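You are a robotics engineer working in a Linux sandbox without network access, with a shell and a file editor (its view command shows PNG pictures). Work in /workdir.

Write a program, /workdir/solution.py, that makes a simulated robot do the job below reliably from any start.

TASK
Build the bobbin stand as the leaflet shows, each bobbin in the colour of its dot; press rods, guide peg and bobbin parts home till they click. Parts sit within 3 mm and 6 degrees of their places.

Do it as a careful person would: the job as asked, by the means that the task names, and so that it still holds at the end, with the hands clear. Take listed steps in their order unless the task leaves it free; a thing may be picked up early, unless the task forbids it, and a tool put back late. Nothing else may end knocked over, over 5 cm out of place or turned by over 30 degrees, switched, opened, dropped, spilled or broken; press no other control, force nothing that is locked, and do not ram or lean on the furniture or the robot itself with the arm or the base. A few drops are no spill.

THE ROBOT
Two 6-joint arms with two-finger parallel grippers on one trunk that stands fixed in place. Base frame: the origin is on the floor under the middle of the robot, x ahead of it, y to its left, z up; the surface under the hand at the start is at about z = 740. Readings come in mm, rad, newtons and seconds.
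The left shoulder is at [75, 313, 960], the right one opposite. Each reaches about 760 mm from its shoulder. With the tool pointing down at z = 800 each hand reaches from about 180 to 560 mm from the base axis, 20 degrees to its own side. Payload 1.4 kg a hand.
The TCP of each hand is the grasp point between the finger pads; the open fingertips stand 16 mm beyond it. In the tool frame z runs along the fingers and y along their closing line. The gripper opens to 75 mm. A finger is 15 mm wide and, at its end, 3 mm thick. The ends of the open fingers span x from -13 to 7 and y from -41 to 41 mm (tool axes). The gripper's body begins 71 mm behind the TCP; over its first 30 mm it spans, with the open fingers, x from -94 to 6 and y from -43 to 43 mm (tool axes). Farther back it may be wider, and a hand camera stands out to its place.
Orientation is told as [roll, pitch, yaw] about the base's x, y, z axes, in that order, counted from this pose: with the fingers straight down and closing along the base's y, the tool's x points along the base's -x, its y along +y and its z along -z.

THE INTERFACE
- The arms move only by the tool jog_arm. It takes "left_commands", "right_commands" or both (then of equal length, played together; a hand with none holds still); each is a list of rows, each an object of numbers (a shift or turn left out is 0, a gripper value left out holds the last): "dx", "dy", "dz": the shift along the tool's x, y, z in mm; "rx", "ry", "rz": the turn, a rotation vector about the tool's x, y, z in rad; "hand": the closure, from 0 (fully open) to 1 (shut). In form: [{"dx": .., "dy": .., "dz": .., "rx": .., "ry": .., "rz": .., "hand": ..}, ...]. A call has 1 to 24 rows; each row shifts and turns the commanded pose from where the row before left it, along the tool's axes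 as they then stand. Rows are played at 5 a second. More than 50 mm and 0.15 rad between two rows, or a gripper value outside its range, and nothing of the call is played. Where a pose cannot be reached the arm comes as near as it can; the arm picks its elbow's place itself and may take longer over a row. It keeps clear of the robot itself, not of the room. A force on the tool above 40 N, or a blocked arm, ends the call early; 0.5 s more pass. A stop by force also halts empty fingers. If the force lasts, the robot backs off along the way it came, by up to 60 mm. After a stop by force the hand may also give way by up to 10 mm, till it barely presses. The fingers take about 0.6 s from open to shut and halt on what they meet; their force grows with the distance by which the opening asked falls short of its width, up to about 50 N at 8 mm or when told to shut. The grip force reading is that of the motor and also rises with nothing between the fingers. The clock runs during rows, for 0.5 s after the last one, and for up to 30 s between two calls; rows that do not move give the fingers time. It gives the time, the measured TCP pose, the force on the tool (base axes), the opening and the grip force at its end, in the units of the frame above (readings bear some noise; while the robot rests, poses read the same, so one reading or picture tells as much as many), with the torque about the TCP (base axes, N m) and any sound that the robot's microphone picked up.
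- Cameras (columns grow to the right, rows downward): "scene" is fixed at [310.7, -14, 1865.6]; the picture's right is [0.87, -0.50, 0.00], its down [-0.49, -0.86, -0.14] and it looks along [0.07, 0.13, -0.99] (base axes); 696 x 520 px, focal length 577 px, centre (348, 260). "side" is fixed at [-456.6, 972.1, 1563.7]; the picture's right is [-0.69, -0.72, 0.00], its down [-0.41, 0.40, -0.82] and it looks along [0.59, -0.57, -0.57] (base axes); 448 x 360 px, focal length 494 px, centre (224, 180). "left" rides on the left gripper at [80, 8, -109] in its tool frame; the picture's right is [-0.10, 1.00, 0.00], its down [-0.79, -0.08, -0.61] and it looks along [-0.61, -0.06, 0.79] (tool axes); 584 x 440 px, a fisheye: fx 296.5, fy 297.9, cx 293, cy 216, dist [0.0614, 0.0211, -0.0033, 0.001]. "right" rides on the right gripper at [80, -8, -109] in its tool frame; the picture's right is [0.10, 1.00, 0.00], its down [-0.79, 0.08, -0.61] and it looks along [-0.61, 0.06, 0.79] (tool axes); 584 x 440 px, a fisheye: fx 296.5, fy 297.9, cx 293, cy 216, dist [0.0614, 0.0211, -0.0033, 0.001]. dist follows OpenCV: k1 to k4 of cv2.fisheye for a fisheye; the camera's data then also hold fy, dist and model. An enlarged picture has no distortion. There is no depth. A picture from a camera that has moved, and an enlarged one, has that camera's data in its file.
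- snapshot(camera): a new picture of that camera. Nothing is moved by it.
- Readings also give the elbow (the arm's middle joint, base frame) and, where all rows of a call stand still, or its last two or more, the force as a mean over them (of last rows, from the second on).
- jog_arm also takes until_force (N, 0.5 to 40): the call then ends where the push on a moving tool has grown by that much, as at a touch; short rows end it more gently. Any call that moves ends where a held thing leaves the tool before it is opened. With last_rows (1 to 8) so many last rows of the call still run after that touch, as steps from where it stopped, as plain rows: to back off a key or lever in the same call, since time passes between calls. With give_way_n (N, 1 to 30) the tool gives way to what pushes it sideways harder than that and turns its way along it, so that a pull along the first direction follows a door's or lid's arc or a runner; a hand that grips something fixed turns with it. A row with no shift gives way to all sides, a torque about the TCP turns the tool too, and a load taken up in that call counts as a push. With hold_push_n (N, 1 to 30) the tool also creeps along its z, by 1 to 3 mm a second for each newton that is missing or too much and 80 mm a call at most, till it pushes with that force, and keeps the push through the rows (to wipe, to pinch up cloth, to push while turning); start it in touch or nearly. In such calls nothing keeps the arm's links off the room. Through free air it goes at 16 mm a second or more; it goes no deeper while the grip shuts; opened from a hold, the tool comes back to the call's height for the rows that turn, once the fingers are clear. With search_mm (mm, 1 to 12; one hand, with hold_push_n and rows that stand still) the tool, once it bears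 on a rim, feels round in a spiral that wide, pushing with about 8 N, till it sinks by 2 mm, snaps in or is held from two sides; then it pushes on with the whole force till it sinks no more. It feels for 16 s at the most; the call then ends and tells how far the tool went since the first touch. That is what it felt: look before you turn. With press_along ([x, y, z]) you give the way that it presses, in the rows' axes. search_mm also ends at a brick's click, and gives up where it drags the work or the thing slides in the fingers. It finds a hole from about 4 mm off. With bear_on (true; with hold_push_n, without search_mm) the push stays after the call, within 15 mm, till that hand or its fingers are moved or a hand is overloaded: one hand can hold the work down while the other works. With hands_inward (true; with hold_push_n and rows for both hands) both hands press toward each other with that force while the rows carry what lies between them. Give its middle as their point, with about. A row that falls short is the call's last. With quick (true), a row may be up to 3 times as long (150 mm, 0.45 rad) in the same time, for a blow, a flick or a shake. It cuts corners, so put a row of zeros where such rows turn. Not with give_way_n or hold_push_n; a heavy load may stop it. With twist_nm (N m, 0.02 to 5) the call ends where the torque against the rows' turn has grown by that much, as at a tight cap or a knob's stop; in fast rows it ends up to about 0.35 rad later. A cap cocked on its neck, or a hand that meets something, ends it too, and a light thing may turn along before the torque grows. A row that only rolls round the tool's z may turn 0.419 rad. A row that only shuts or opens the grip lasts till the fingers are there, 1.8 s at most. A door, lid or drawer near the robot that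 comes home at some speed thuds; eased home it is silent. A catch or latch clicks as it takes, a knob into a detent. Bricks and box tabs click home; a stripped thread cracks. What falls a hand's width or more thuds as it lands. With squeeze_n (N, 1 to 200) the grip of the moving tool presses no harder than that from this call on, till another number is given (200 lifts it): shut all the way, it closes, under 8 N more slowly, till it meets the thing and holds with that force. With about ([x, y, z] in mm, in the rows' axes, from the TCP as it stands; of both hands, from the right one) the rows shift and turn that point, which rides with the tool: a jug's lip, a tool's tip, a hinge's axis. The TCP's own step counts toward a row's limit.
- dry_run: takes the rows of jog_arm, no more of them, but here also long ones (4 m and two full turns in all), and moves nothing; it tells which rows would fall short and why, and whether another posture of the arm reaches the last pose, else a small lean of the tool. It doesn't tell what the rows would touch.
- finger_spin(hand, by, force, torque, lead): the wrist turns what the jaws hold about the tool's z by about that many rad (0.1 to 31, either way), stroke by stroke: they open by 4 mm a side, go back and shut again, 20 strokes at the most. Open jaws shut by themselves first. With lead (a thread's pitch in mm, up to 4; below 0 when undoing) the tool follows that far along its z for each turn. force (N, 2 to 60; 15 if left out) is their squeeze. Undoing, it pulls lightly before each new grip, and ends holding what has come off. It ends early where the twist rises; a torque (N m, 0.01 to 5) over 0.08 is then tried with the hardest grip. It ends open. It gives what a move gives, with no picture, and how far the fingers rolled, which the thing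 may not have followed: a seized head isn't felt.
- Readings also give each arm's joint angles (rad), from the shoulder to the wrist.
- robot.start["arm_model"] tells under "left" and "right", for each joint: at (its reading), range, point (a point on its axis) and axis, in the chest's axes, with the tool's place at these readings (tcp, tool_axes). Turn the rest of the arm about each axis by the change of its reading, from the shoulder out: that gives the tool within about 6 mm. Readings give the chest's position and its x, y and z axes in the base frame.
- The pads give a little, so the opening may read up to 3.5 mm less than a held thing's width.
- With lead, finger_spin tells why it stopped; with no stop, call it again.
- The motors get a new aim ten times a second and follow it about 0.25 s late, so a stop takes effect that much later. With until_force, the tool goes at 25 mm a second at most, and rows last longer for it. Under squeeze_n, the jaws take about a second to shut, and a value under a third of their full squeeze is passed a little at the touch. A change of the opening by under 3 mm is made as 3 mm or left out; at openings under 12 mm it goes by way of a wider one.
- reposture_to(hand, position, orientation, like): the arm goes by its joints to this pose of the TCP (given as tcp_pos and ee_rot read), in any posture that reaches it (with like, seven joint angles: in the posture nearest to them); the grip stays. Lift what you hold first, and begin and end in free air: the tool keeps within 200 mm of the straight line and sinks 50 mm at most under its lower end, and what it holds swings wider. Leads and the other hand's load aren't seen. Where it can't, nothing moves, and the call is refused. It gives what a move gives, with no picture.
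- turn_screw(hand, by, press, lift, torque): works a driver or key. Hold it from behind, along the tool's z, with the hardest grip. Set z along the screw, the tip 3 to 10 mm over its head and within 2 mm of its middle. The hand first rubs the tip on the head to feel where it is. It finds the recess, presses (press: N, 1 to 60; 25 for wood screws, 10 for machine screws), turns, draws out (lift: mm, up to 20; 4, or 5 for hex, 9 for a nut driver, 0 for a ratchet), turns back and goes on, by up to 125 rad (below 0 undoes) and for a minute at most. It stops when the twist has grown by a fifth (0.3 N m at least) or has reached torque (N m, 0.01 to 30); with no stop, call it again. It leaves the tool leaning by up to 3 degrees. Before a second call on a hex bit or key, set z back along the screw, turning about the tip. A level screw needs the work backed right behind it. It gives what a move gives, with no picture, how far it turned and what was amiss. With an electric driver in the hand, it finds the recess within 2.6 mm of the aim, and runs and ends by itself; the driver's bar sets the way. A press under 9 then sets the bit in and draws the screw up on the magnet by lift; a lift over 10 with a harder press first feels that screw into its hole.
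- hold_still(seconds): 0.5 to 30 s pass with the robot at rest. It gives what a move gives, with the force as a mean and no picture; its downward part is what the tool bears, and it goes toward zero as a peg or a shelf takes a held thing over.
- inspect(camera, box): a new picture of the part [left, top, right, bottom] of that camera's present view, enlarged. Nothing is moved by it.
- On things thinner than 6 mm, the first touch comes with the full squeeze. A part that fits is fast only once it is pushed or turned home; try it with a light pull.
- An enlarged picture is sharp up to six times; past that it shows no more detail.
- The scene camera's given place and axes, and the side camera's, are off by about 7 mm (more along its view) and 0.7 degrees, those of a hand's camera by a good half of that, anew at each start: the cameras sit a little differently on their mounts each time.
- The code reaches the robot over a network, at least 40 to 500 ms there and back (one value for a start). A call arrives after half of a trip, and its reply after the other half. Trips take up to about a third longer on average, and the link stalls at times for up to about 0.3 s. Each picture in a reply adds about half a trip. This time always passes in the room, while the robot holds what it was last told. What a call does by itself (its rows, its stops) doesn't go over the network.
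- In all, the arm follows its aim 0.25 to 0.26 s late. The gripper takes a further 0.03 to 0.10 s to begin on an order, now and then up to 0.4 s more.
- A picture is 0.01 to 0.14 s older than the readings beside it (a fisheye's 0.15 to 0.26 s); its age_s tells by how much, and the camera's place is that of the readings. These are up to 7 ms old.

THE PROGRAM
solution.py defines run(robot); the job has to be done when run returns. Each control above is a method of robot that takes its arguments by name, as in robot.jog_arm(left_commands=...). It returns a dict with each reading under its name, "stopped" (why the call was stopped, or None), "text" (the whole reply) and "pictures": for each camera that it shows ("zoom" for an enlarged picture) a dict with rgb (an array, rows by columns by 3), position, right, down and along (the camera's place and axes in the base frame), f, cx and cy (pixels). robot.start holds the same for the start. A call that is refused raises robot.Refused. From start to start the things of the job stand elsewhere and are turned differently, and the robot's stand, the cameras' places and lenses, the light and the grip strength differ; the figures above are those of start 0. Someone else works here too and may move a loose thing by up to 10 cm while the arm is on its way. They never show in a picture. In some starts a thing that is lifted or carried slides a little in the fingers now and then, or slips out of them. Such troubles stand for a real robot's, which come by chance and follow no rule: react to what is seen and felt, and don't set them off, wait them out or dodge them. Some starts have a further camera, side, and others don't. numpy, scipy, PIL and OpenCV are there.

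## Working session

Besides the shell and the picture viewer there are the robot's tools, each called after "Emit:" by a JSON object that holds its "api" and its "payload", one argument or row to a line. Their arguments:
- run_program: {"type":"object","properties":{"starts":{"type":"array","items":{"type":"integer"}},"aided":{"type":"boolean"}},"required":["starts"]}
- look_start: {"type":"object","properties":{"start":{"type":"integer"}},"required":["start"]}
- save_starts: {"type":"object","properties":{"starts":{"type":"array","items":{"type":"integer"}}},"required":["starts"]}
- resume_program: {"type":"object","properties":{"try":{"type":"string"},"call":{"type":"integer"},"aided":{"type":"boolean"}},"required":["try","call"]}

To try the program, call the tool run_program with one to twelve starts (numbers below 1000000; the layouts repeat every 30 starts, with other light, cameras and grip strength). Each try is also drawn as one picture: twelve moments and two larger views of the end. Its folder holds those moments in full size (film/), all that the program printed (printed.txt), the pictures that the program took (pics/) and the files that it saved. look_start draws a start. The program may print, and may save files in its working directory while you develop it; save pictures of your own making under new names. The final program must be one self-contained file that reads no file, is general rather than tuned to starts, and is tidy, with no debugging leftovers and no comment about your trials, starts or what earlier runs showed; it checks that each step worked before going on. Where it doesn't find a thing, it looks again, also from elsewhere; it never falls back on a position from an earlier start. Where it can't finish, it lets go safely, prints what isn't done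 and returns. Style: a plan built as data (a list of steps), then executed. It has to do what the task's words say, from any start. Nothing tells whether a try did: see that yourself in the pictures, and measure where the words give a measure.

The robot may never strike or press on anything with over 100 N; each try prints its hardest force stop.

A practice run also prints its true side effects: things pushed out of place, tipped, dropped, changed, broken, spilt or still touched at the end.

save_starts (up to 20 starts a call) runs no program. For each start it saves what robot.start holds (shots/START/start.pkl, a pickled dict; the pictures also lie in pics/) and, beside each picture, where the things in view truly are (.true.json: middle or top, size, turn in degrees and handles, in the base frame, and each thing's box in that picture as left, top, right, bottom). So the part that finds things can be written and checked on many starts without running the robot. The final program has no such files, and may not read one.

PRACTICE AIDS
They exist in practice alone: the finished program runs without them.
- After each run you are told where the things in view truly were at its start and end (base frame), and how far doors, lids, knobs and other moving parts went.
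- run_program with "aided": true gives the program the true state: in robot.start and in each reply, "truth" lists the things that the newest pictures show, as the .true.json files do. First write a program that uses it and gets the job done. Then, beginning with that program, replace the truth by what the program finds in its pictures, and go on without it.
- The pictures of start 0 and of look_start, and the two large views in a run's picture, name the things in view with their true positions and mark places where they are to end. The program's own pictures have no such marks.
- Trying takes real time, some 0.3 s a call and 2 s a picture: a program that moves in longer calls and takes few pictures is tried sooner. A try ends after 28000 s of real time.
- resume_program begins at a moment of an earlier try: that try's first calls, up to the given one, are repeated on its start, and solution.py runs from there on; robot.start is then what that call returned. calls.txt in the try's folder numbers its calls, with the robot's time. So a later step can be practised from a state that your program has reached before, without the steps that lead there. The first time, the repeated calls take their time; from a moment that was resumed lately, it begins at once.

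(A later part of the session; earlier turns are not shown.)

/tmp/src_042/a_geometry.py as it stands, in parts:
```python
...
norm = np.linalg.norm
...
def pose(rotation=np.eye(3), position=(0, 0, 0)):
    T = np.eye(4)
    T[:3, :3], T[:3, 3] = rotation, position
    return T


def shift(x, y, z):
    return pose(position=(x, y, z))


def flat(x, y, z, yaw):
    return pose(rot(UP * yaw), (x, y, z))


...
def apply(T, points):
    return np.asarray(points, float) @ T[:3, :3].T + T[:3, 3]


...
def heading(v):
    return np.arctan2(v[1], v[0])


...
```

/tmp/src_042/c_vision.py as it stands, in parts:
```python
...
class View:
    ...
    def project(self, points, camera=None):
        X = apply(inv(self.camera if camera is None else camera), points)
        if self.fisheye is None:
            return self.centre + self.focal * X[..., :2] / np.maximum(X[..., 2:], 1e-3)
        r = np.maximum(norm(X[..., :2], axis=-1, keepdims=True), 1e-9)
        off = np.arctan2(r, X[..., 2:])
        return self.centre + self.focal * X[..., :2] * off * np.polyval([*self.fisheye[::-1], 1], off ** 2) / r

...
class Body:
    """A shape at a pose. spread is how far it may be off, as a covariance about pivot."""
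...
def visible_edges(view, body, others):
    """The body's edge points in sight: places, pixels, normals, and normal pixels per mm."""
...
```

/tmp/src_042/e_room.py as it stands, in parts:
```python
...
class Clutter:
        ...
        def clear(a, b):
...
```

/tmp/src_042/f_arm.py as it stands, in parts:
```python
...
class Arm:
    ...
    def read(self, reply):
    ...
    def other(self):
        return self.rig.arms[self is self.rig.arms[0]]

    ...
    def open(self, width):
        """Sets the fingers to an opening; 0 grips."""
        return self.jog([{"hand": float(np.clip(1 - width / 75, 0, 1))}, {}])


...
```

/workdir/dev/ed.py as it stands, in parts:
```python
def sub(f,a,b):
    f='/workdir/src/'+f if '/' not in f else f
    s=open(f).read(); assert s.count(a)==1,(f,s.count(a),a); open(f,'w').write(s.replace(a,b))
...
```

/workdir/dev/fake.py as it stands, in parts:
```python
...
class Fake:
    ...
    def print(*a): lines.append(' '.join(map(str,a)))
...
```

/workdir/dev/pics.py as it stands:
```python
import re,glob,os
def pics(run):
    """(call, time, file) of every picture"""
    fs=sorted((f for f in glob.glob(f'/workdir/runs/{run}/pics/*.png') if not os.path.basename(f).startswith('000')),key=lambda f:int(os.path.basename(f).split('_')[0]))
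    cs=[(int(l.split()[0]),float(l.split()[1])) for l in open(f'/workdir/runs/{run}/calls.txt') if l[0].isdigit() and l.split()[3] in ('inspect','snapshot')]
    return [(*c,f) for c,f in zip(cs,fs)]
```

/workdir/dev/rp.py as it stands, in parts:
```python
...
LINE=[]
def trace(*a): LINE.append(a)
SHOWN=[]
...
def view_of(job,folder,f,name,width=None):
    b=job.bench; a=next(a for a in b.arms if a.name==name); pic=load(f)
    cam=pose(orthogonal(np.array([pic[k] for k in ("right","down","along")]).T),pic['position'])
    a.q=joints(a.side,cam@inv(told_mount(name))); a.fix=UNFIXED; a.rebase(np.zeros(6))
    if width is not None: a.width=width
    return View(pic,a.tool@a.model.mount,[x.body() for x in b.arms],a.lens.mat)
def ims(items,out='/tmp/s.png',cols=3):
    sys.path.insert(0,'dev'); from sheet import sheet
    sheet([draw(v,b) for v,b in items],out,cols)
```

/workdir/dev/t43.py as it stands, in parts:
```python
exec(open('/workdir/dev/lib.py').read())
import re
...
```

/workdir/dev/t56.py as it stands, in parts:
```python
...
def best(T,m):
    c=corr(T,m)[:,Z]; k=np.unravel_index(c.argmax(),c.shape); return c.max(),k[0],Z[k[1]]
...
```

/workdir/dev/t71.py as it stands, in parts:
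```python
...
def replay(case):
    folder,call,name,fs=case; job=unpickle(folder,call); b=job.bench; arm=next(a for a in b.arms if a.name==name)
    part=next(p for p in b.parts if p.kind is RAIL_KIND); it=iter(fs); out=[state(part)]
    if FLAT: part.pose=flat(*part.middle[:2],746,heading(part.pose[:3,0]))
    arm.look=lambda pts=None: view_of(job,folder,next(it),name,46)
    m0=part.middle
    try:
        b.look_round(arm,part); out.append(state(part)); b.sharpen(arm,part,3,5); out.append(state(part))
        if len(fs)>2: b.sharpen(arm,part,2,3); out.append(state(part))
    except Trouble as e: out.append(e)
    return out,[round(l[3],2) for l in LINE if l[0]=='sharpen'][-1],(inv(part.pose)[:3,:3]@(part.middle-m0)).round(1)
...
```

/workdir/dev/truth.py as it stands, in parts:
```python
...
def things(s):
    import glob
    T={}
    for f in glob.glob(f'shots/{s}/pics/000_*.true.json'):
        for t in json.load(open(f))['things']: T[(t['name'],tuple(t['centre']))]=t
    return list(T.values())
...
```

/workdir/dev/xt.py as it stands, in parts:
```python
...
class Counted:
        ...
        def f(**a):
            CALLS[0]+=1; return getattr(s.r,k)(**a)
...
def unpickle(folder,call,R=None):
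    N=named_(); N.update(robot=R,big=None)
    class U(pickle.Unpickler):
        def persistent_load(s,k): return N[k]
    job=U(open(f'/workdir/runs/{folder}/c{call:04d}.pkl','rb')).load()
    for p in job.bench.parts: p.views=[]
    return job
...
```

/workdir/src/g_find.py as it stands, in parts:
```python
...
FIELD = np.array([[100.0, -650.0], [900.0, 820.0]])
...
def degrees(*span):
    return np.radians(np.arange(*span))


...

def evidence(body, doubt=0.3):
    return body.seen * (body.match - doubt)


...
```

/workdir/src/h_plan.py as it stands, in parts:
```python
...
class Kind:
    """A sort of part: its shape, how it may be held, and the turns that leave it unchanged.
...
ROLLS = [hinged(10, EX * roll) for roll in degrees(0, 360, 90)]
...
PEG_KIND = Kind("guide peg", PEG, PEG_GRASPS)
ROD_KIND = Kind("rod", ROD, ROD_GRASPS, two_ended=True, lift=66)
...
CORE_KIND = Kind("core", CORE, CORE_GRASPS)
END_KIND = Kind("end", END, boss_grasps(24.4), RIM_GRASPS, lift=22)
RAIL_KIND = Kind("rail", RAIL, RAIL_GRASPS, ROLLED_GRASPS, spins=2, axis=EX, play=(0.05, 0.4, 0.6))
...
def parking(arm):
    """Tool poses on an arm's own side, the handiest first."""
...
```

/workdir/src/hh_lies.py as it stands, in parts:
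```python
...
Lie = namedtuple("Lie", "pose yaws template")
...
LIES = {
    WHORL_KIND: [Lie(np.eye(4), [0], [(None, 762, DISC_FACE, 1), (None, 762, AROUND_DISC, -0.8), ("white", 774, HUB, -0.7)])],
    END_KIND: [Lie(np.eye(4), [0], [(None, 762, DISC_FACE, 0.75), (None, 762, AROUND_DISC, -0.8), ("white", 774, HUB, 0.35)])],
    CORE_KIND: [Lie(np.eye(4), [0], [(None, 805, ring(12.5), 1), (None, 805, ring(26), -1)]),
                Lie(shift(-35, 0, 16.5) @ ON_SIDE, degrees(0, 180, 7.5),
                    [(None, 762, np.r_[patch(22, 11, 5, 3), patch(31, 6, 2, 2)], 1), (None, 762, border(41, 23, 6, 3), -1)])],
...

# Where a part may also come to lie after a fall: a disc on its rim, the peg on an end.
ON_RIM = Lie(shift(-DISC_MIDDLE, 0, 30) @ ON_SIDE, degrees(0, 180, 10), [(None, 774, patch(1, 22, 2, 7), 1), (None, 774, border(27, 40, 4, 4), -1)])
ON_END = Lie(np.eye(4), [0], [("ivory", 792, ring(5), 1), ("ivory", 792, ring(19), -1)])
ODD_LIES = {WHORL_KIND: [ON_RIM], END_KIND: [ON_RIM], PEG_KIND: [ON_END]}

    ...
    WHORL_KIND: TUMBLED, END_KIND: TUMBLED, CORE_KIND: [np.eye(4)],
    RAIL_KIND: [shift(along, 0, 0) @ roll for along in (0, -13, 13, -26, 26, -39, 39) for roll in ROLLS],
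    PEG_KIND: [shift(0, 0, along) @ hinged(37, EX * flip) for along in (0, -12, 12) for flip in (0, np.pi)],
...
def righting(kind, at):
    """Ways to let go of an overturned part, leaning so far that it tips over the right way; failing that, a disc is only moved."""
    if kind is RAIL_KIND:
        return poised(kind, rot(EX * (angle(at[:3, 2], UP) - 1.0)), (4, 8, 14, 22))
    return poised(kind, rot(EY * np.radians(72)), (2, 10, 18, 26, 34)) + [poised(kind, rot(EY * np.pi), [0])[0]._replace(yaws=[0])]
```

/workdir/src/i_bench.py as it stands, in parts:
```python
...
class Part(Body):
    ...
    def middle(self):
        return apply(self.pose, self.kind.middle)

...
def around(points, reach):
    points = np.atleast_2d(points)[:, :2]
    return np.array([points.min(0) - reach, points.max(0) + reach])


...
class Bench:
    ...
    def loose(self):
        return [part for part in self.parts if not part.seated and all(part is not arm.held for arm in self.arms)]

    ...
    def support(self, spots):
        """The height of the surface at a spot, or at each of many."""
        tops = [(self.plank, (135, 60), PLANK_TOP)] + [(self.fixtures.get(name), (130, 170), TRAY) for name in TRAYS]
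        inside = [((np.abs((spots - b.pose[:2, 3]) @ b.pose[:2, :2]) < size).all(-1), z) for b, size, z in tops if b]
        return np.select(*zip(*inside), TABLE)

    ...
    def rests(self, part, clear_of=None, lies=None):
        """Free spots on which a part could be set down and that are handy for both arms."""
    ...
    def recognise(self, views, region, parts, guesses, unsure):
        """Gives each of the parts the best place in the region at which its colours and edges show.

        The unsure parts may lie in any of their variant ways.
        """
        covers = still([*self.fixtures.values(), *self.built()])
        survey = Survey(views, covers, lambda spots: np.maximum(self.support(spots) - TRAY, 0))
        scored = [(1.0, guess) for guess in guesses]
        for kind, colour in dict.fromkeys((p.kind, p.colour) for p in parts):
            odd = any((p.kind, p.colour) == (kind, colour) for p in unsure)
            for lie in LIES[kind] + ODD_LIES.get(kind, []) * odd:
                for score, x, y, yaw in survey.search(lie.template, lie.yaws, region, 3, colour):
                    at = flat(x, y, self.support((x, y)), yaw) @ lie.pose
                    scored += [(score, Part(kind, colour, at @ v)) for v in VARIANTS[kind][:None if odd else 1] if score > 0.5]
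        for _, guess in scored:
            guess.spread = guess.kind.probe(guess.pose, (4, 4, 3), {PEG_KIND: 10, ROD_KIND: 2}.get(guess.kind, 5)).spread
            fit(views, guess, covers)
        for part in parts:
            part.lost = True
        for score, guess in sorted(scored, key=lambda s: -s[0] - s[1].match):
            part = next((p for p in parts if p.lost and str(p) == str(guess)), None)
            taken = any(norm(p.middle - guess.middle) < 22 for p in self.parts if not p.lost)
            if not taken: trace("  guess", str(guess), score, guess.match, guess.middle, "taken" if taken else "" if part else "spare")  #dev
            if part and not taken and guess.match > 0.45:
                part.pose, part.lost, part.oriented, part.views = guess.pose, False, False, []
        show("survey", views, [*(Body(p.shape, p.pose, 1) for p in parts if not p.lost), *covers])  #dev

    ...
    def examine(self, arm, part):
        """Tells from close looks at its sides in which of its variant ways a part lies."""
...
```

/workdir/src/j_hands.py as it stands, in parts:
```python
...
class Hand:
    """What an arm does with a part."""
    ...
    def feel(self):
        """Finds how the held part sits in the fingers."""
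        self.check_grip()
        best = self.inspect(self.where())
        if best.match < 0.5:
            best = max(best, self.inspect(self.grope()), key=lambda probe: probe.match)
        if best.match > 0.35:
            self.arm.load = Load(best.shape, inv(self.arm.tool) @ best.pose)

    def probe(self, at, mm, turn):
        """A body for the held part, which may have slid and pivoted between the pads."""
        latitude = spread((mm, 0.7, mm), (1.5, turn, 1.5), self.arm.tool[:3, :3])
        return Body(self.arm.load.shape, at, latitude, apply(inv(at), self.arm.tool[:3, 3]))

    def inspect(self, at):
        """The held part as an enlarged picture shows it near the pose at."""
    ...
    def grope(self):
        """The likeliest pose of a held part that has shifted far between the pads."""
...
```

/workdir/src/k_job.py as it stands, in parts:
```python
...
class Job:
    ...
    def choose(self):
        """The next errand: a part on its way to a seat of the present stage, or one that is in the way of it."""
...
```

```bash
cd /workdir && sed -i "s/    except Trouble as e: out.append(e)/    except (Trouble,ValueError) as e: out.append(str(e)[:20])/" dev/t71.py && python dev/t71.py flat | cut -c1-150
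```

```text
[-0.29  0.12 -0.94 -0.03  0.02 -0.1 ] [-1.18  0.01  0.75 -0.07 -0.02 -0.08]
040_start30 left [-4.4  9.   1.6] [-0.5 -0.   0. ] [-0.3 -0.2 -0.2] [ 0.  -0.2 -0.2] 0.98 [ 0.4 -3.1  0. ]
040_start32 left [ 1.  -1.   0.2] [ 0.7 -0.  -0.2] [ 0.8 -0.1 -0.2] [ 0.5 -0.  -0.2] 1.0 [1.8 2.5 0.5]
040_start33 right [ 0.7  7.5 -0.3] [ 2.1 -0.  -0.2] [ 2.2 -0.1 -0.7] [ 2.1 -0.1 -0.5] 1.0 [ 5.4 -2.6  2.2]
040_start37 left [ 1.2  0.2 -0.2] [ 0.4 -0.   0. ] [ 0.4 -0.   0. ] [ 0.8 -0.   0.1] 0.71 [-0.2 -0.1  0.8]
040_start39 right [-0.9  6.3  0.8] [-1.2  0.1  0.2] [-1.3  0.5  0.1] [-1.6  0.4 -0.1] 0.93 [ 3.8  1.5 -1.6]
040_start41 left [0.3 0.9 0.2] [-1.8  0.1  0.1] [-1.5 -0.2  0.2] [-1.1 -0.3  0.1] 1.0 [ 4.9 -2.8 -1.1]
040_start43 right [ 0.7 -0.4  0.2] [-0.3 -0.2 -0.3] [ 0.4 -0.5 -0.1] [-0.5 -0.4 -0.4] 0.94 [-0.8 -2.6 -0.5]
040_start44 left [ 0.7 10.7 -0.2] [-0.1 -0.1 -0. ] [ 0.1 -0.3 -0. ] [-0.1 -0.4 -0. ] 0.92 [ 1.  -2.5 -0.1]
040_start48 right [ 2.  -0.4 -0.2] [ 1.6  0.  -0.5] [ 1.6  0.1 -0.7] [ 1.   0.1 -0.3] 1.0 [-0.6 -0.9  1. ]
040_start49 right [ 0.6  0.5 -0.1] [-0.1 -0.  -0. ] [-0.4 -0.1 -0.3] [-0.2 -0.2 -0.1] 0.95 [ 3.1  3.2 -0.2]
042_start61 right [-1.4  3.4  0.3] [-0.7 -0.  -0.3] [-0.6 -0.  -0.1] [-0.3  0.  -0.1] 1.0 [ 1.1 -2.4 -0.3]
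042_start64 right [-0.9  9.7  1.4] [ 0.2 -0.  -0.9] [ 0.5  0.1 -0.5] [-0.4 -0.  -0.4] 0.95 [ 0.   0.4 -0.4]
042_start68 left [-2.9 -0.9  0.3] [ 0.2  0.  -0. ] [ 0.3 -0.1  0. ] [ 0.8 -0.1 -0. ] 0.6 [-0.9 -6.2  0.7]
042_start72 left [-2.1 10.8  1.6] [-0.3  0.  -0.2] [-0.3 -0.3 -0.2] cannot convert float 0.94 [-2.  -2.  -0.4]
042_start75 right [ -4.7 -17.6  -1.4] [ 0.  -0.1 -0.1] [-0.2 -0.4 -0.3] [-0.1 -0.4 -0.4] 0.99 [ 1.5  2.1 -0.1]
042_start76 left [-1.9 10.7  1.6] [-0.5 -0.  -0.1] [-0.5 -0.1 -0.1] 0.9 [-1.8  2.2 -0.5]
042_start77 right [1.8 0.2 0.1] [-0.  -0.  -0.4] [ 0.1 -0.  -0.5] [-0.2 -0.  -0.5] 1.0 [ 1.2 -0.5 -0.2]
042_start78 right [0.  9.4 0.4] [ 0.3  0.4 -0. ] [ 0.3  1.1 -0.7] cannot convert float 0.91 [-0.1 -4.7  0.4]
```

```bash
cd /workdir && cat > dev/t73.py <<'E'
exec(open('dev/rp.py').read())
out=[]
for folder,call in (('042_start61',615),('042_start64',790),('042_start68',None),('042_start65',497)):
    if call is None:
        L=open(f'runs/{folder}/trace.txt').read().split('\n'); i=next(i for i,l in enumerate(L) if 'rail is not to be seen in' in l)
        call=int([l for l in L[:i] if l.startswith('CHECKPOINT')][-1].split()[1])
    job=unpickle(folder,call); b=job.bench; arm=next(a for a in b.arms if a.held)
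    P=[f for c,t,f in pics(folder) if c>call]; i=next(i for i,f in enumerate(P) if f.endswith(arm.name+'.png'))
    v=view_of(job,folder,P[i],arm.name); z=view_of(job,folder,P[i+1],arm.name)
    arm.look=lambda pts=None: v if pts is None else z
    h=Hand(b,arm); t0=time.process_time(); LINE.clear(); at=h.grope(); best=h.inspect(at); print(folder,str(arm.held),round(time.process_time()-t0,1),*LINE,sep='\n  ')
    out+=[(v,[Body(best.shape,at,1)]),(z,[best])]
ims(out,cols=4)
E
python dev/t73.py
```

```text
042_start61
  teal core
  2.3
  ('grope', array([47., 46., 41., 27., 25., 25.]), array([ 6.42, -0.11, 11.2 ,  0.13,  2.11, -0.05]))
  ('feel', np.float64(0.7152542372881356), np.int64(295), array([ 6.93, -0.14, 10.45,  0.16,  2.25, -0.08]))
  ('  slides', array([123., -16., -50., -50.]))
042_start64
  purple end
  2.6
  ('grope', array([90., 86., 85., 85., 84., 83.]), array([ 12.98,  -0.76,  -2.91,  -1.5 , -20.18,   0.09]))
  ('feel', np.float64(0.8204081632653061), np.int64(490), array([ 12.79,  -1.01,  -2.18,  -1.85, -20.67,   0.07]))
042_start68
  rail
  3.8
  ('grope', array([124.,  95.,  87.,  51.,  36.,  36.]), array([-12.09,  -1.8 , -18.59,  -0.5 ,  -3.87,   0.33]))
  ('feel', np.float64(0.942652329749104), np.int64(279), array([-11.95,  -1.7 , -18.67,  -0.38,  -3.81,   0.24]))
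  ('  slides', array([179.,  90., 101., 105.,  85.,  83.,  89.,  68.,  74.,  67.,  34., 101.,  71.,  68.,  79.,  86.,  84.,  85.,  81.,  82., 101.]))
042_start65
  rod
  1.4
  ('grope', array([12., 11., 11., 11., 10., 10.]), array([  7.91,  -0.21,  17.68,   0.31, -44.47,  -0.21]))
  ('feel', np.float64(0.5454545454545454), np.int64(44), array([  8.57,  -0.13,  17.77,   0.05, -43.61,  -0.05]))
  ('feel', np.float64(0.5652173913043478), np.int64(46), array([  9.26,  -0.1 ,  19.44,   0.07, -43.99,  -0.05]))
  ('  slides', array([11., 10.,  9., 10., 12., 12., 13., 20.]))
```

```bash
cd /workdir && python - <<'E'
import sys; sys.path.insert(0,'/workdir/dev')
from ed import *
sub('j_hands.py','''        if best.match < 0.5:
            best = max(best, self.inspect(self.grope()), key=lambda probe: probe.match)
        if best.match > 0.35:''','''        if best.match < 0.5 or evidence(best) < 22:
            best = max(best, self.inspect(self.grope()), key=evidence)
        if evidence(best) > 22:''')
sub('g_find.py','''def evidence(body, doubt=0.3):
''','''def evidence(body, doubt=0.3):
    """How many more of its edge points an aligned body has found than it might by chance."""
''')
E
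cat > dev/t74.py <<'E'
exec(open('dev/rp.py').read())
def hunt_views(folder,call,n,skip=0):
    job=unpickle(folder,call); b=job.bench
    for a in b.arms: a.held=a.load=None; a.width=75
    P=[f for c,t,f in pics(folder) if c>call and 'scene' not in f][skip:]
    name=P[0].split('_')[-1][:-4]; other=next(a for a in b.arms if a.name!=name); other.tool=parking(other)[0]
    return job,b,name,[view_of(job,folder,f,name,75) for f in P[:n]],P[n:]
def cp(folder,text,nth=0):
    L=open(f'runs/{folder}/trace.txt').read().split('\n'); i=[i for i,l in enumerate(L) if text in l][nth]
    return int([l for l in L[:i] if l.startswith('CHECKPOINT')][-1].split()[1])
CASES={'70':('042_start70','dev drop of the orange end','orange end'),'66':('042_start66','held thing left','guide peg'),'68':('042_start68','dev drop of the purple whorl','purple whorl'),
       '64':('042_start64','held thing left','rail'),'78':('042_start78','dev drop of the rail','rail'),'68r':('042_start68','dev drop of the rail','rail'),'72':('042_start72','dev drop of the rail','rail'),'77':('042_start77','dev drop of the rail','rail')}
out=[]
for key in sys.argv[1:]:
    folder,text,what=CASES[key]; job,b,name,views,rest=hunt_views(folder,cp(folder,text),8); part=next(p for p in b.parts if str(p)==what); part.lost=True
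    LINE.clear(); t0=time.process_time(); b.recognise(views,FIELD,[part],[],[part]); print(key,part.lost,round(time.process_time()-t0))
    for l in [l for l in LINE if l[0]=='  guess'][:3]: print('  ',*[round(x,2) if isinstance(x,float) else x for x in l])
    if part.lost: out.append((views[0],[])); continue
    print('   axes',part.pose[:3,0],part.pose[:3,2])
    if what=='rail':
        arm=next(a for a in b.arms if a.name==name); it=iter(rest[:4]); arm.look=lambda pts=None: view_of(job,folder,next(it),name,75); b.side_views=lambda *a: range(2)
        t0=time.process_time(); b.examine(arm,part); print('  ',LINE[-1][2].round(2),LINE[-1][3:],part.middle,round(time.process_time()-t0)); out+=[(v,SHOWN[-1][2]) for v in SHOWN[-1][1]]
    else:
        v=max(views,key=lambda v:len(visible_edges(v,part,[])[0])); u=v.project(part.middle).astype(int); out.append((v,[Body(part.shape,part.pose,1)]))
ims(out,cols=4)
E
python dev/t74.py 70 66 68 64 78 68r 72 77
```

```text
70 False 6
     guess orange end 0.98 0.78 [323.64 224.46 770.06] 
     guess orange end 0.93 0.62 [685.23 255.26 770.44] spare
     guess orange end 0.93 0.61 [683.7  254.95 769.15] spare
   axes [-0.   -0.01 -1.  ] [-0.12 -0.99  0.01]
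66 False 3
     guess guide peg 0.89 0.71 [ 478.55 -261.46  777.68] 
     guess guide peg 0.89 0.47 [ 478.61 -261.96  801.49] spare
     guess guide peg 0.71 0.57 [652.02 -16.43 750.38] spare
   axes [1.   0.   0.06] [ 0.06 -0.06 -1.  ]
68 True 9
     guess purple whorl 0.8 0.44 [405.53 359.8  774.45] 
     guess purple whorl 0.8 0.4 [404.86 358.92 774.52] 
     guess purple whorl 0.8 0.39 [408.49 358.37 775.06] 
64 False 21
     guess rail 0.92 0.87 [ 468.53 -292.    756.72] 
     guess rail 0.92 0.66 [ 454.27 -261.54  756.36] spare
     guess rail 0.92 0.61 [ 481.32 -311.24  753.38] spare
   axes [-0.44  0.9   0.01] [0.9  0.44 0.  ]
   [0.76 0.49 0.8  0.77 0.54 0.45 0.68 0.62 0.75 0.46 0.69 0.66 0.44 0.49 0.62 0.61 0.42 0.51 0.56 0.58 0.41 0.44 0.58 0.58 0.37 0.47 0.52 0.52] (array([ 0.5 , -2.11,  0.32, -0.09, -0.2 , -0.5 ]), array([0.9 , 0.43, 0.01])) [ 468.61 -291.42  754.63] 8
78 False 19
     guess rail 0.87 0.82 [ 402.32 -216.1   761.82] 
     guess rail 0.87 0.66 [ 404.43 -242.61  759.45] spare
     guess rail 0.87 0.55 [ 405.91 -261.09  758.74] spare
   axes [-0.09  0.99  0.11] [ 0.01 -0.11  0.99]
   [0.9  0.49 0.62 0.59 0.87 0.38 0.62 0.46 0.75 0.34 0.56 0.51 0.62 0.35 0.45 0.42 0.75 0.38 0.56 0.47 0.6  0.32 0.42 0.41 0.76 0.41 0.6  0.5 ] (array([ 0.14,  1.57,  5.57, -0.16, -0.94,  0.86]), array([ 0.  , -0.12,  0.99])) [ 400.77 -216.84  767.35] 7
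68r False 19
     guess rail 0.72 0.69 [457.52 -92.64 749.29] 
     guess rail 0.72 0.63 [ 476.64 -118.68  748.47] spare
     guess rail 0.72 0.61 [ 483.37 -127.8   749.29] spare
   axes [-0.59  0.81  0.02] [-0.81 -0.59 -0.  ]
   [0.32 0.52 0.25 0.35 0.31 0.45 0.22 0.31 0.32 0.51 0.25 0.21 0.31 0.43 0.26 0.26 0.35 0.54 0.26 0.19 0.29 0.39 0.26 0.27 0.4  0.28 0.27 0.25] (array([26.33,  1.01, 12.78, 89.71,  0.96,  0.29]), array([-0.  , -0.01,  1.  ])) [439.65 -73.15 758.79] 7
72 False 21
     guess rail 0.93 0.75 [ 419.46 -166.06  760.76] 
     guess rail 0.93 0.7 [ 406.45 -147.45  760.37] spare
     guess rail 0.93 0.68 [ 433.28 -184.99  761.65] spare
   axes [-0.59  0.81  0.04] [-0.81 -0.59  0.  ]
   [0.64 0.85 0.38 0.6  0.52 0.73 0.35 0.48 0.58 0.81 0.37 0.59 0.5  0.65 0.31 0.46 0.48 0.66 0.37 0.5  0.52 0.68 0.3  0.53 0.46 0.59 0.33 0.51] (array([ 2.65, 12.16,  7.99, 88.22,  0.26, -0.55]), array([ 0.  , -0.05,  1.  ])) [ 419.23 -162.88  758.69] 7
77 False 21
     guess rail 0.93 0.98 [ 516.76 -303.67  761.51] 
     guess rail 0.93 0.67 [ 494.57 -312.36  759.6 ] spare
     guess rail 0.93 0.66 [ 546.43 -292.01  761.94] spare
   axes [0.93 0.37 0.04] [-0.04 -0.02  1.  ]
   [0.86 0.5  0.54 0.57 0.87 0.43 0.53 0.42 0.72 0.48 0.46 0.48 0.63 0.45 0.45 0.44 0.59 0.38 0.45 0.45 0.72 0.5  0.5  0.49 0.54 0.29 0.38 0.37] (array([ 0.91,  0.49, -2.82,  1.17,  0.  , -0.17]), array([-0.03, -0.04,  1.  ])) [ 517.6  -303.02  758.72] 8
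```

View /tmp/s.png

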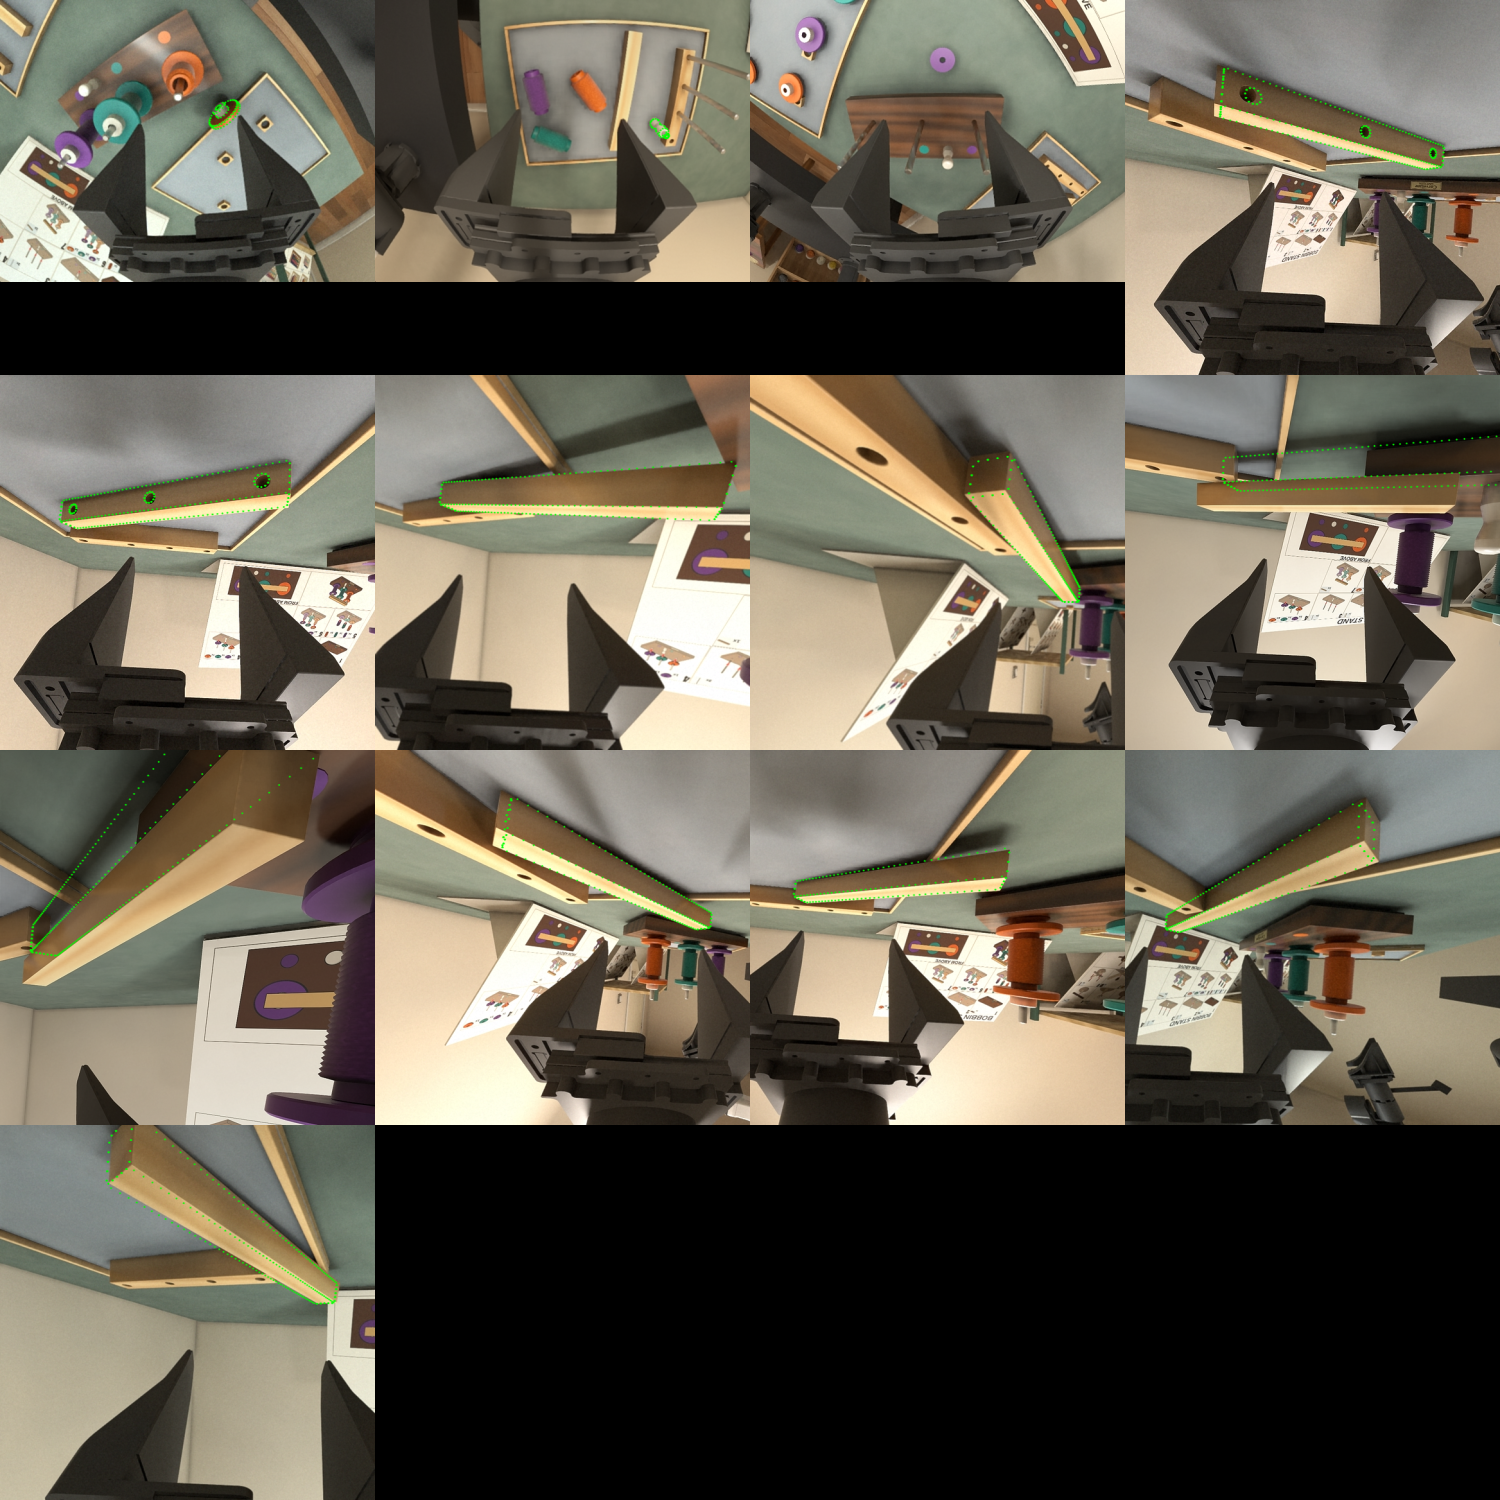

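```bash
cd /workdir && python - <<'E'
import sys; sys.path.insert(0,'/workdir/dev')
from ed import *
sub('hh_lies.py','''# Where a part may also come to lie after a fall: a disc on its rim, the peg on an end.
''','''def raised(lie, up):
    return Lie(shift(0, 0, up) @ lie.pose, lie.yaws, [(what, height + up, *rest) for what, height, *rest in lie.template])


# How a part may also come to lie after a fall: a disc on its rim, the peg on an end, a long part across other things.
''')
sub('hh_lies.py','''PEG_KIND: [ON_END]}''','''PEG_KIND: [ON_END], CORE_KIND: [],
            ROD_KIND: [raised(*LIES[ROD_KIND], 26)], RAIL_KIND: [raised(*LIES[RAIL_KIND], up) for up in (13, 26)]}''')
sub('hh_lies.py','(0, -13, 13, -26, 26, -39, 39)','(0, -13, 13, -26, 26)')
sub('i_bench.py','ODD_LIES.get(kind, []) * odd','ODD_LIES[kind] * odd')
E
python dev/t74.py 64 78 68r 72 77 | cut -c1-230
```

```text
64 False 35
     guess rail 0.92 0.87 [ 468.53 -292.    756.72] 
     guess rail 0.92 0.66 [ 454.27 -261.54  756.36] spare
     guess rail 0.92 0.61 [ 481.32 -311.24  753.38] spare
   axes [-0.44  0.9   0.01] [0.9  0.44 0.  ]
   [0.76 0.49 0.8  0.77 0.54 0.45 0.68 0.62 0.75 0.46 0.69 0.66 0.44 0.49 0.62 0.61 0.42 0.51 0.56 0.58] (array([ 0.5 , -2.11,  0.32, -0.09, -0.2 , -0.5 ]), array([0.9 , 0.43, 0.01])) [ 468.61 -291.42  754.63] 5
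78 False 41
     guess rail 0.89 0.86 [ 401.16 -216.89  769.1 ] 
     guess rail 0.87 0.66 [ 404.43 -242.61  759.45] spare
     guess rail 0.62 0.81 [ 398.31 -178.39  769.82] spare
   axes [-0.09  0.99  0.12] [ 0.01 -0.12  0.99]
   [0.9  0.45 0.62 0.66 0.87 0.4  0.6  0.6  0.75 0.43 0.56 0.53 0.63 0.37 0.46 0.39 0.75 0.4  0.56 0.53] (array([-0.07,  0.4 , -1.73, -0.12, -0.3 ,  0.56]), array([ 0.  , -0.12,  0.99])) [ 400.74 -216.85  767.36] 5
68r False 41
     guess rail 0.79 0.92 [457.08 -98.87 778.11] 
     guess rail 0.79 0.7 [ 474.33 -121.95  777.34] spare
     guess rail 0.79 0.65 [ 474.84 -116.33  771.44] spare
   axes [-0.59  0.81  0.01] [ 0.   -0.01  1.  ]
   [0.96 0.48 0.67 0.68 0.8  0.35 0.63 0.5  0.81 0.43 0.73 0.6  0.62 0.34 0.52 0.45 0.81 0.45 0.58 0.65] (array([ 0.9 , -2.81, -0.38,  0.02,  0.14, -0.39]), array([ 0., -0.,  1.])) [458.81 -96.46 777.74] 5
72 False 36
     guess rail 0.91 0.78 [ 419.75 -165.64  761.82] 
     guess rail 0.93 0.7 [ 406.45 -147.45  760.37] spare
     guess rail 0.93 0.68 [ 433.28 -184.99  761.65] spare
   axes [-0.59  0.81  0.04] [ 0.02 -0.04  1.  ]
   [0.85 0.37 0.6  0.53 0.71 0.41 0.53 0.62 0.68 0.37 0.5  0.55 0.68 0.34 0.47 0.58 0.65 0.32 0.49 0.47] (array([ 1.9 , -1.26, -3.13, -1.48,  0.12, -0.43]), array([ 0.  , -0.05,  1.  ])) [ 419.35 -163.39  758.78] 5
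77 False 39
     guess rail 0.93 0.98 [ 516.76 -303.67  761.51] 
     guess rail 0.92 0.7 [ 541.2  -295.42  765.66] spare
     guess rail 0.93 0.67 [ 494.57 -312.36  759.6 ] spare
   axes [0.93 0.37 0.04] [-0.04 -0.02  1.  ]
   [0.86 0.5  0.54 0.57 0.87 0.43 0.53 0.42 0.72 0.48 0.46 0.48 0.63 0.45 0.45 0.44 0.59 0.38 0.45 0.45] (array([ 0.91,  0.49, -2.82,  1.17,  0.  , -0.17]), array([-0.03, -0.04,  1.  ])) [ 517.6  -303.02  758.72] 5
```

```bash
cd /workdir
cat > dev/t75.py <<'E'
exec(open('dev/rp.py').read())
def last(folder,text):
    L=open(f'runs/{folder}/trace.txt').read().split('\n'); i=next(i for i,l in enumerate(L) if l.startswith('===') and text in l)
    return int([l for l in L[:i] if l.startswith('CHECKPOINT')][-1].split()[1])
def tell(tag,job):
    t0=time.process_time()
    try:
        st,part,m=job.choose(); T,P=m.pick.tool,m.place.tool
        print(tag,str(part),m.arm.name,round(m.score,1),'pick tilt',round(np.degrees(np.arccos(-T[2,2]))),'open',m.pick.opening,'| place tilt',round(np.degrees(np.arccos(-P[2,2]))),'lean',round(np.degrees(np.arcsin(P[2,1]))),'open',m.place.opening,'at',apply(m.target.pose,part.kind.middle).round(),'up',m.target.pose[2,2].round(2),'seat' if m.target.force else 'rest',round(time.process_time()-t0),flush=True)
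    except Trouble as e: print(tag,e,round(time.process_time()-t0),flush=True)
rng=np.random.default_rng(1)
for folder in ('042_start64','042_start78','042_start75','040_start30'):
    for what in sys.argv[1:]:
        key={'side':'rail','down':'rail','head':'peg','rim':' end'}[what]
        job=unpickle(folder,last(folder,key)); b=job.bench; b.hunt=lambda *a: None
        part=next(p for p in b.loose() if p.kind is job.todo[0].kind)
        if what=='rim': b.parts=[p for p in b.parts if p is part or p.kind is not END_KIND]
        for _ in range(2):
            if what in('side','down'): part.pose=next(b.rests(part,lies=LIES[RAIL_KIND])).pose if _ else part.pose; part.pose=flat(*part.middle[:2],b.support(part.middle[:2]),heading(part.pose[:3,0]))@shift(0,0,what=='side')@ROLLS[1 if what=='side' else 2]
            else:
                xy=list(itertools.islice(b.rests(part,lies=LIES[END_KIND]),6))[rng.integers(6)].pose[:2,3]
                part.pose=flat(*xy,b.support(xy),rng.uniform(0,6))@(part.kind.flip if what=='head' else ON_RIM.pose)
            tell(f'{folder[-2:]} {what} {part.middle.round()}',job)
E
python dev/t75.py side down head rim
```

```text
64 side [ 468. -310.  757.] rail right -6.5 pick tilt 0 open 44 | place tilt 57 lean 57 open 34 at [360. -70. 762.] up 0.84 rest 4
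64 side [300. -30. 751.] rail left -6.1 pick tilt 0 open 44 | place tilt 57 lean -57 open 44 at [340. 190. 768.] up 0.84 rest 4
64 down [ 468. -310.  756.] rail right -6.4 pick tilt 0 open 46 | place tilt 57 lean 57 open 36 at [360. -70. 763.] up -0.54 rest 3
64 down [300. -30. 750.] rail right -6.3 pick tilt 0 open 46 | place tilt 57 lean 57 open 36 at [360. -70. 763.] up -0.54 rest 3
64 head [ 300. -110.  770.] guide peg right -1.5 pick tilt 50 open 42 | place tilt 40 lean 0 open 42 at [300. -30. 749.] up 0.0 rest 6
64 head [440. -90. 770.] guide peg right -1.1 pick tilt 50 open 42 | place tilt 40 lean 0 open 42 at [300. -30. 749.] up 0.0 rest 5
64 rim [300. 131. 770.] orange end right -0.1 pick tilt 9 open 75 | place tilt 27 lean 0 open 75 at [300. -30. 772.] up 0.31 rest 3
64 rim [519. -89. 770.] orange end right -0.4 pick tilt 10 open 75 | place tilt 18 lean 0 open 75 at [300. -30. 772.] up 0.31 rest 1
78 side [ 329. -342.  757.] rail right -6.8 pick tilt 15 open 44 | place tilt 59 lean 57 open 34 at [ 300. -310.  768.] up 0.84 rest 8
78 side [460.  10. 751.] rail left -6.5 pick tilt 30 open 44 | place tilt 62 lean 57 open 34 at [500.  70. 762.] up 0.84 rest 9
78 down [ 329. -342.  756.] rail right -6.9 pick tilt 15 open 46 | place tilt 59 lean 57 open 36 at [ 300. -310.  769.] up -0.54 rest 9
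78 down [460.  10. 750.] rail left -6.5 pick tilt 30 open 46 | place tilt 62 lean 57 open 36 at [500.  70. 763.] up -0.54 rest 9
78 head [420.  90. 770.] guide peg left -1.1 pick tilt 40 open 42 | place tilt 50 lean 0 open 42 at [460.  10. 749.] up 0.0 rest 8
78 head [380. 150. 770.] guide peg left -1.0 pick tilt 40 open 42 | place tilt 50 lean 0 open 42 at [460.  10. 749.] up 0.0 rest 8
78 rim [460.   9. 770.] orange end left -0.1 pick tilt 9 open 75 | place tilt 27 lean 0 open 75 at [460.  10. 772.] up 0.31 rest 3
78 rim [459.  10. 770.] orange end left -0.8 pick tilt 10 open 75 | place tilt 18 lean 0 open 75 at [460.  10. 772.] up 0.31 rest 1
75 side [ 527. -308.  757.] rail right -6.4 pick tilt 0 open 44 | place tilt 57 lean 57 open 34 at [300. -90. 762.] up 0.84 rest 4
75 side [300. -10. 751.] rail left -6.9 pick tilt 15 open 44 | place tilt 59 lean -57 open 34 at [300. -90. 762.] up 0.84 rest 6
75 down [ 527. -308.  756.] rail right -6.4 pick tilt 0 open 46 | place tilt 57 lean 57 open 36 at [300. -90. 763.] up -0.54 rest 4
75 down [300. -10. 750.] rail left -6.9 pick tilt 15 open 46 | place tilt 59 lean -57 open 36 at [300. -90. 763.] up -0.54 rest 3
75 head [ 380. -110.  770.] guide peg right -1.0 pick tilt 40 open 42 | place tilt 50 lean 0 open 42 at [300. -10. 749.] up 0.0 rest 6
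75 head [300. -90. 770.] guide peg right -1.4 pick tilt 60 open 42 | place tilt 30 lean 0 open 42 at [300. -10. 749.] up 0.0 rest 6
75 rim [301.  -9. 770.] orange end right -0.0 pick tilt 0 open 75 | place tilt 18 lean 0 open 75 at [300. -10. 772.] up 0.31 rest 4
75 rim [379. -29. 770.] orange end right -0.3 pick tilt 0 open 75 | place tilt 18 lean 0 open 75 at [300. -10. 772.] up 0.31 rest 2
30 side [ 334. -205.  757.] rail right -6.5 pick tilt 0 open 44 | place tilt 57 lean 57 open 34 at [ 300. -150.  768.] up 0.84 rest 5
30 side [ 300. -150.  757.] rail right -6.2 pick tilt 0 open 44 | place tilt 57 lean -57 open 44 at [560. -50. 768.] up 0.84 rest 4
30 down [ 334. -205.  756.] rail right -6.4 pick tilt 0 open 46 | place tilt 57 lean 57 open 36 at [ 300. -150.  769.] up -0.54 rest 4
30 down [ 300. -150.  756.] rail right -6.4 pick tilt 0 open 46 | place tilt 57 lean 57 open 36 at [ 300. -150.  769.] up -0.54 rest 3
30 head [480. 250. 770.] guide peg left -3.7 pick tilt 40 open 42 | place tilt 50 lean 0 open 42 at [560.  30. 749.] up 0.0 rest 10
30 head [360. -10. 770.] guide peg right -4.1 pick tilt 40 open 42 | place tilt 51 lean 10 open 32 at [560.  30. 749.] up 0.0 rest 11
30 rim [299.  30. 770.] orange end left -0.2 pick tilt 0 open 75 | place tilt 18 lean 0 open 75 at [300.  30. 772.] up 0.31 rest 4
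30 rim [361. -10. 770.] orange end left -0.0 pick tilt 0 open 75 | place tilt 18 lean 0 open 75 at [300.  30. 772.] up 0.31 rest 5
```

```bash
cd /workdir && cat > dev/t76.py <<'E'
exec(open('dev/rp.py').read())
for folder in sorted(os.path.basename(p) for p in glob.glob('runs/04[02]_start*') if os.path.isdir(p))[int(sys.argv[1])::2]:
    call=int(sorted(glob.glob(f'runs/{folder}/c0*.pkl'))[0][-8:-4]); job=unpickle(folder,call); b=job.bench
    P=[f for c,t,f in pics(folder) if c<=call]; i=next((i for i in range(len(P)-6,len(P)) if 'zoom' in P[i]),len(P)+1)-1
    b.arms[0].tool=parking(b.arms[0])[0]
    try: views=[view_of(job,folder,f,'right',75) for f in P[i-5:i]]
    except Exception as e: print(folder,e); continue
    parts=[p for p in b.parts if p.kind in (PEG_KIND,RAIL_KIND)]; old=[p.pose for p in parts]; x,y=b.fixtures['right'].pose[:2,3]
    LINE.clear(); b.recognise(views,around([(x-130,y-130),(x+130,y+130)],170),parts,[],parts[:1])
    G=[l for l in LINE if l[0]=='  guess' and 'peg' in l[1]]
    print(folder,[(p.lost,norm(p.middle-apply(o,p.kind.middle)).round(1)) for p,o in zip(parts,old)],'rail',(parts[1].middle[2]-756).round(1),np.degrees(parts[1].pose[2,:2]).round(1),[(round(l[2],2),round(float(l[3]),2),int(l[4][2])) for l in G[:3]],flush=True)
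E
(python dev/t76.py 0 > /tmp/a.txt & python dev/t76.py 1 > /tmp/b.txt; wait); cat /tmp/a.txt /tmp/b.txt | sed 's/np.float64//g' | cut -c1-170
```

```text
040_start30 [(False, (12.8)), (False, (1.0))] rail -1.2 [-0.1 -0. ] [(0.95, 0.87, 752), (0.75, 0.66, 749), (0.75, 0.63, 749)]
040_start32 [(False, (5.0)), (False, (3.9))] rail 1.8 [-0.5 -0.1] [(0.83, 0.61, 757), (0.74, 0.53, 750), (0.74, 0.49, 749)]
040_start35 [(False, (4.8)), (False, (3.7))] rail 1.4 [-0.4  0. ] [(0.84, 0.59, 749), (0.83, 0.39, 771), (0.83, 0.38, 760)]
040_start39 [(False, (7.8)), (False, (3.9))] rail 1.6 [0.2 0. ] [(0.9, 0.65, 752), (0.71, 0.72, 750), (0.71, 0.63, 750)]
040_start43 [(False, (7.9)), (False, (2.6))] rail 0.6 [-0.4 -0. ] [(0.82, 0.73, 754), (0.82, 0.42, 755), (0.66, 0.46, 750)]
040_start48 [(False, (5.1)), (False, (1.0))] rail 1.4 [0.1 0. ] [(0.91, 0.7, 754), (0.63, 0.61, 789), (0.91, 0.27, 754)]
042_start61 [(False, (5.1)), (False, (1.3))] rail 0.6 [0.4 0.1] [(0.95, 0.76, 752), (0.95, 0.26, 754)]
042_start65 [(False, (4.2)), (False, (2.9))] rail -0.3 [-0.4 -0. ] [(0.9, 0.56, 750), (0.9, 0.25, 749), (0.54, 0.49, 750)]
042_start68 [(False, (2.9)), (False, (2.7))] rail -2.9 [ 0.3 -0.2] [(0.99, 0.75, 752), (0.99, 0.36, 754), (0.59, 0.68, 751)]
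042_start72 [(False, (3.2)), (False, (2.0))] rail 0.3 [-0.1 -0. ] [(0.95, 0.78, 756), (0.75, 0.63, 749), (0.75, 0.58, 750)]
042_start75 [(False, (6.1)), (False, (8.8))] rail -0.4 [-0.1  0.1] [(0.94, 0.76, 752), (0.77, 0.61, 750), (0.77, 0.54, 750)]
042_start77 [(False, (5.3)), (False, (2.4))] rail 0.5 [-0.6  0. ] [(0.98, 0.82, 752), (0.7, 0.45, 754), (0.7, 0.45, 754)]
040_start31 [(False, (3.5)), (False, (4.0))] rail -0.4 [-0. -0.] [(0.94, 0.54, 755), (0.94, 0.26, 755), (0.65, 0.44, 765)]
040_start33 [(False, (5.1)), (False, (2.6))] rail 2.4 [-0.1 -0. ] [(0.84, 0.67, 752), (0.75, 0.38, 800), (0.75, 0.33, 812)]
040_start37 [(False, (11.0)), (False, (4.1))] rail 2.2 [-0. -0.] [(0.8, 0.66, 756), (0.78, 0.65, 750), (0.83, 0.55, 786)]
040_start41 [(False, (6.4)), (False, (5.9))] rail 0.7 [-0.1  0. ] [(0.97, 0.88, 751), (0.81, 0.56, 777), (0.81, 0.53, 788)]
040_start44 [(False, (5.6)), (False, (3.6))] rail 2.2 [-0.1 -0. ] [(0.91, 0.68, 754), (0.77, 0.66, 749), (0.77, 0.62, 749)]
040_start49 [(False, (6.0)), (False, (1.2))] rail 0.2 [0.1 0.1] [(0.97, 0.81, 752), (0.73, 0.6, 752), (0.75, 0.54, 748)]
042_start64 [(False, (5.1)), (False, (1.7))] rail 0.4 [ 0.2 -0. ] [(0.94, 0.82, 752), (0.7, 0.78, 749), (0.7, 0.69, 751)]
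042_start66 [(False, (4.4)), (False, (5.1))] rail 0.7 [0.3 0.1] [(0.97, 0.81, 751), (0.97, 0.32, 756), (0.82, 0.4, 776)]
042_start70 [(False, (6.8)), (False, (3.4))] rail 0.8 [-0.2  0.1] [(0.67, 0.64, 748), (0.63, 0.58, 749), (0.74, 0.45, 782)]
042_start73 [(False, (4.0)), (False, (3.1))] rail 0.4 [ 0.1 -0. ] [(0.89, 0.66, 755), (0.69, 0.83, 749), (0.89, 0.57, 754)]
042_start76 [(False, (6.8)), (False, (2.9))] rail -0.0 [0.2 0. ] [(0.89, 0.88, 755), (0.89, 0.49, 796), (0.8, 0.58, 750)]
042_start78 [(False, (3.4)), (False, (4.5))] rail -0.4 [0.3 0. ] [(0.97, 0.69, 754), (0.97, 0.2, 754), (0.59, 0.25, 754)]
```

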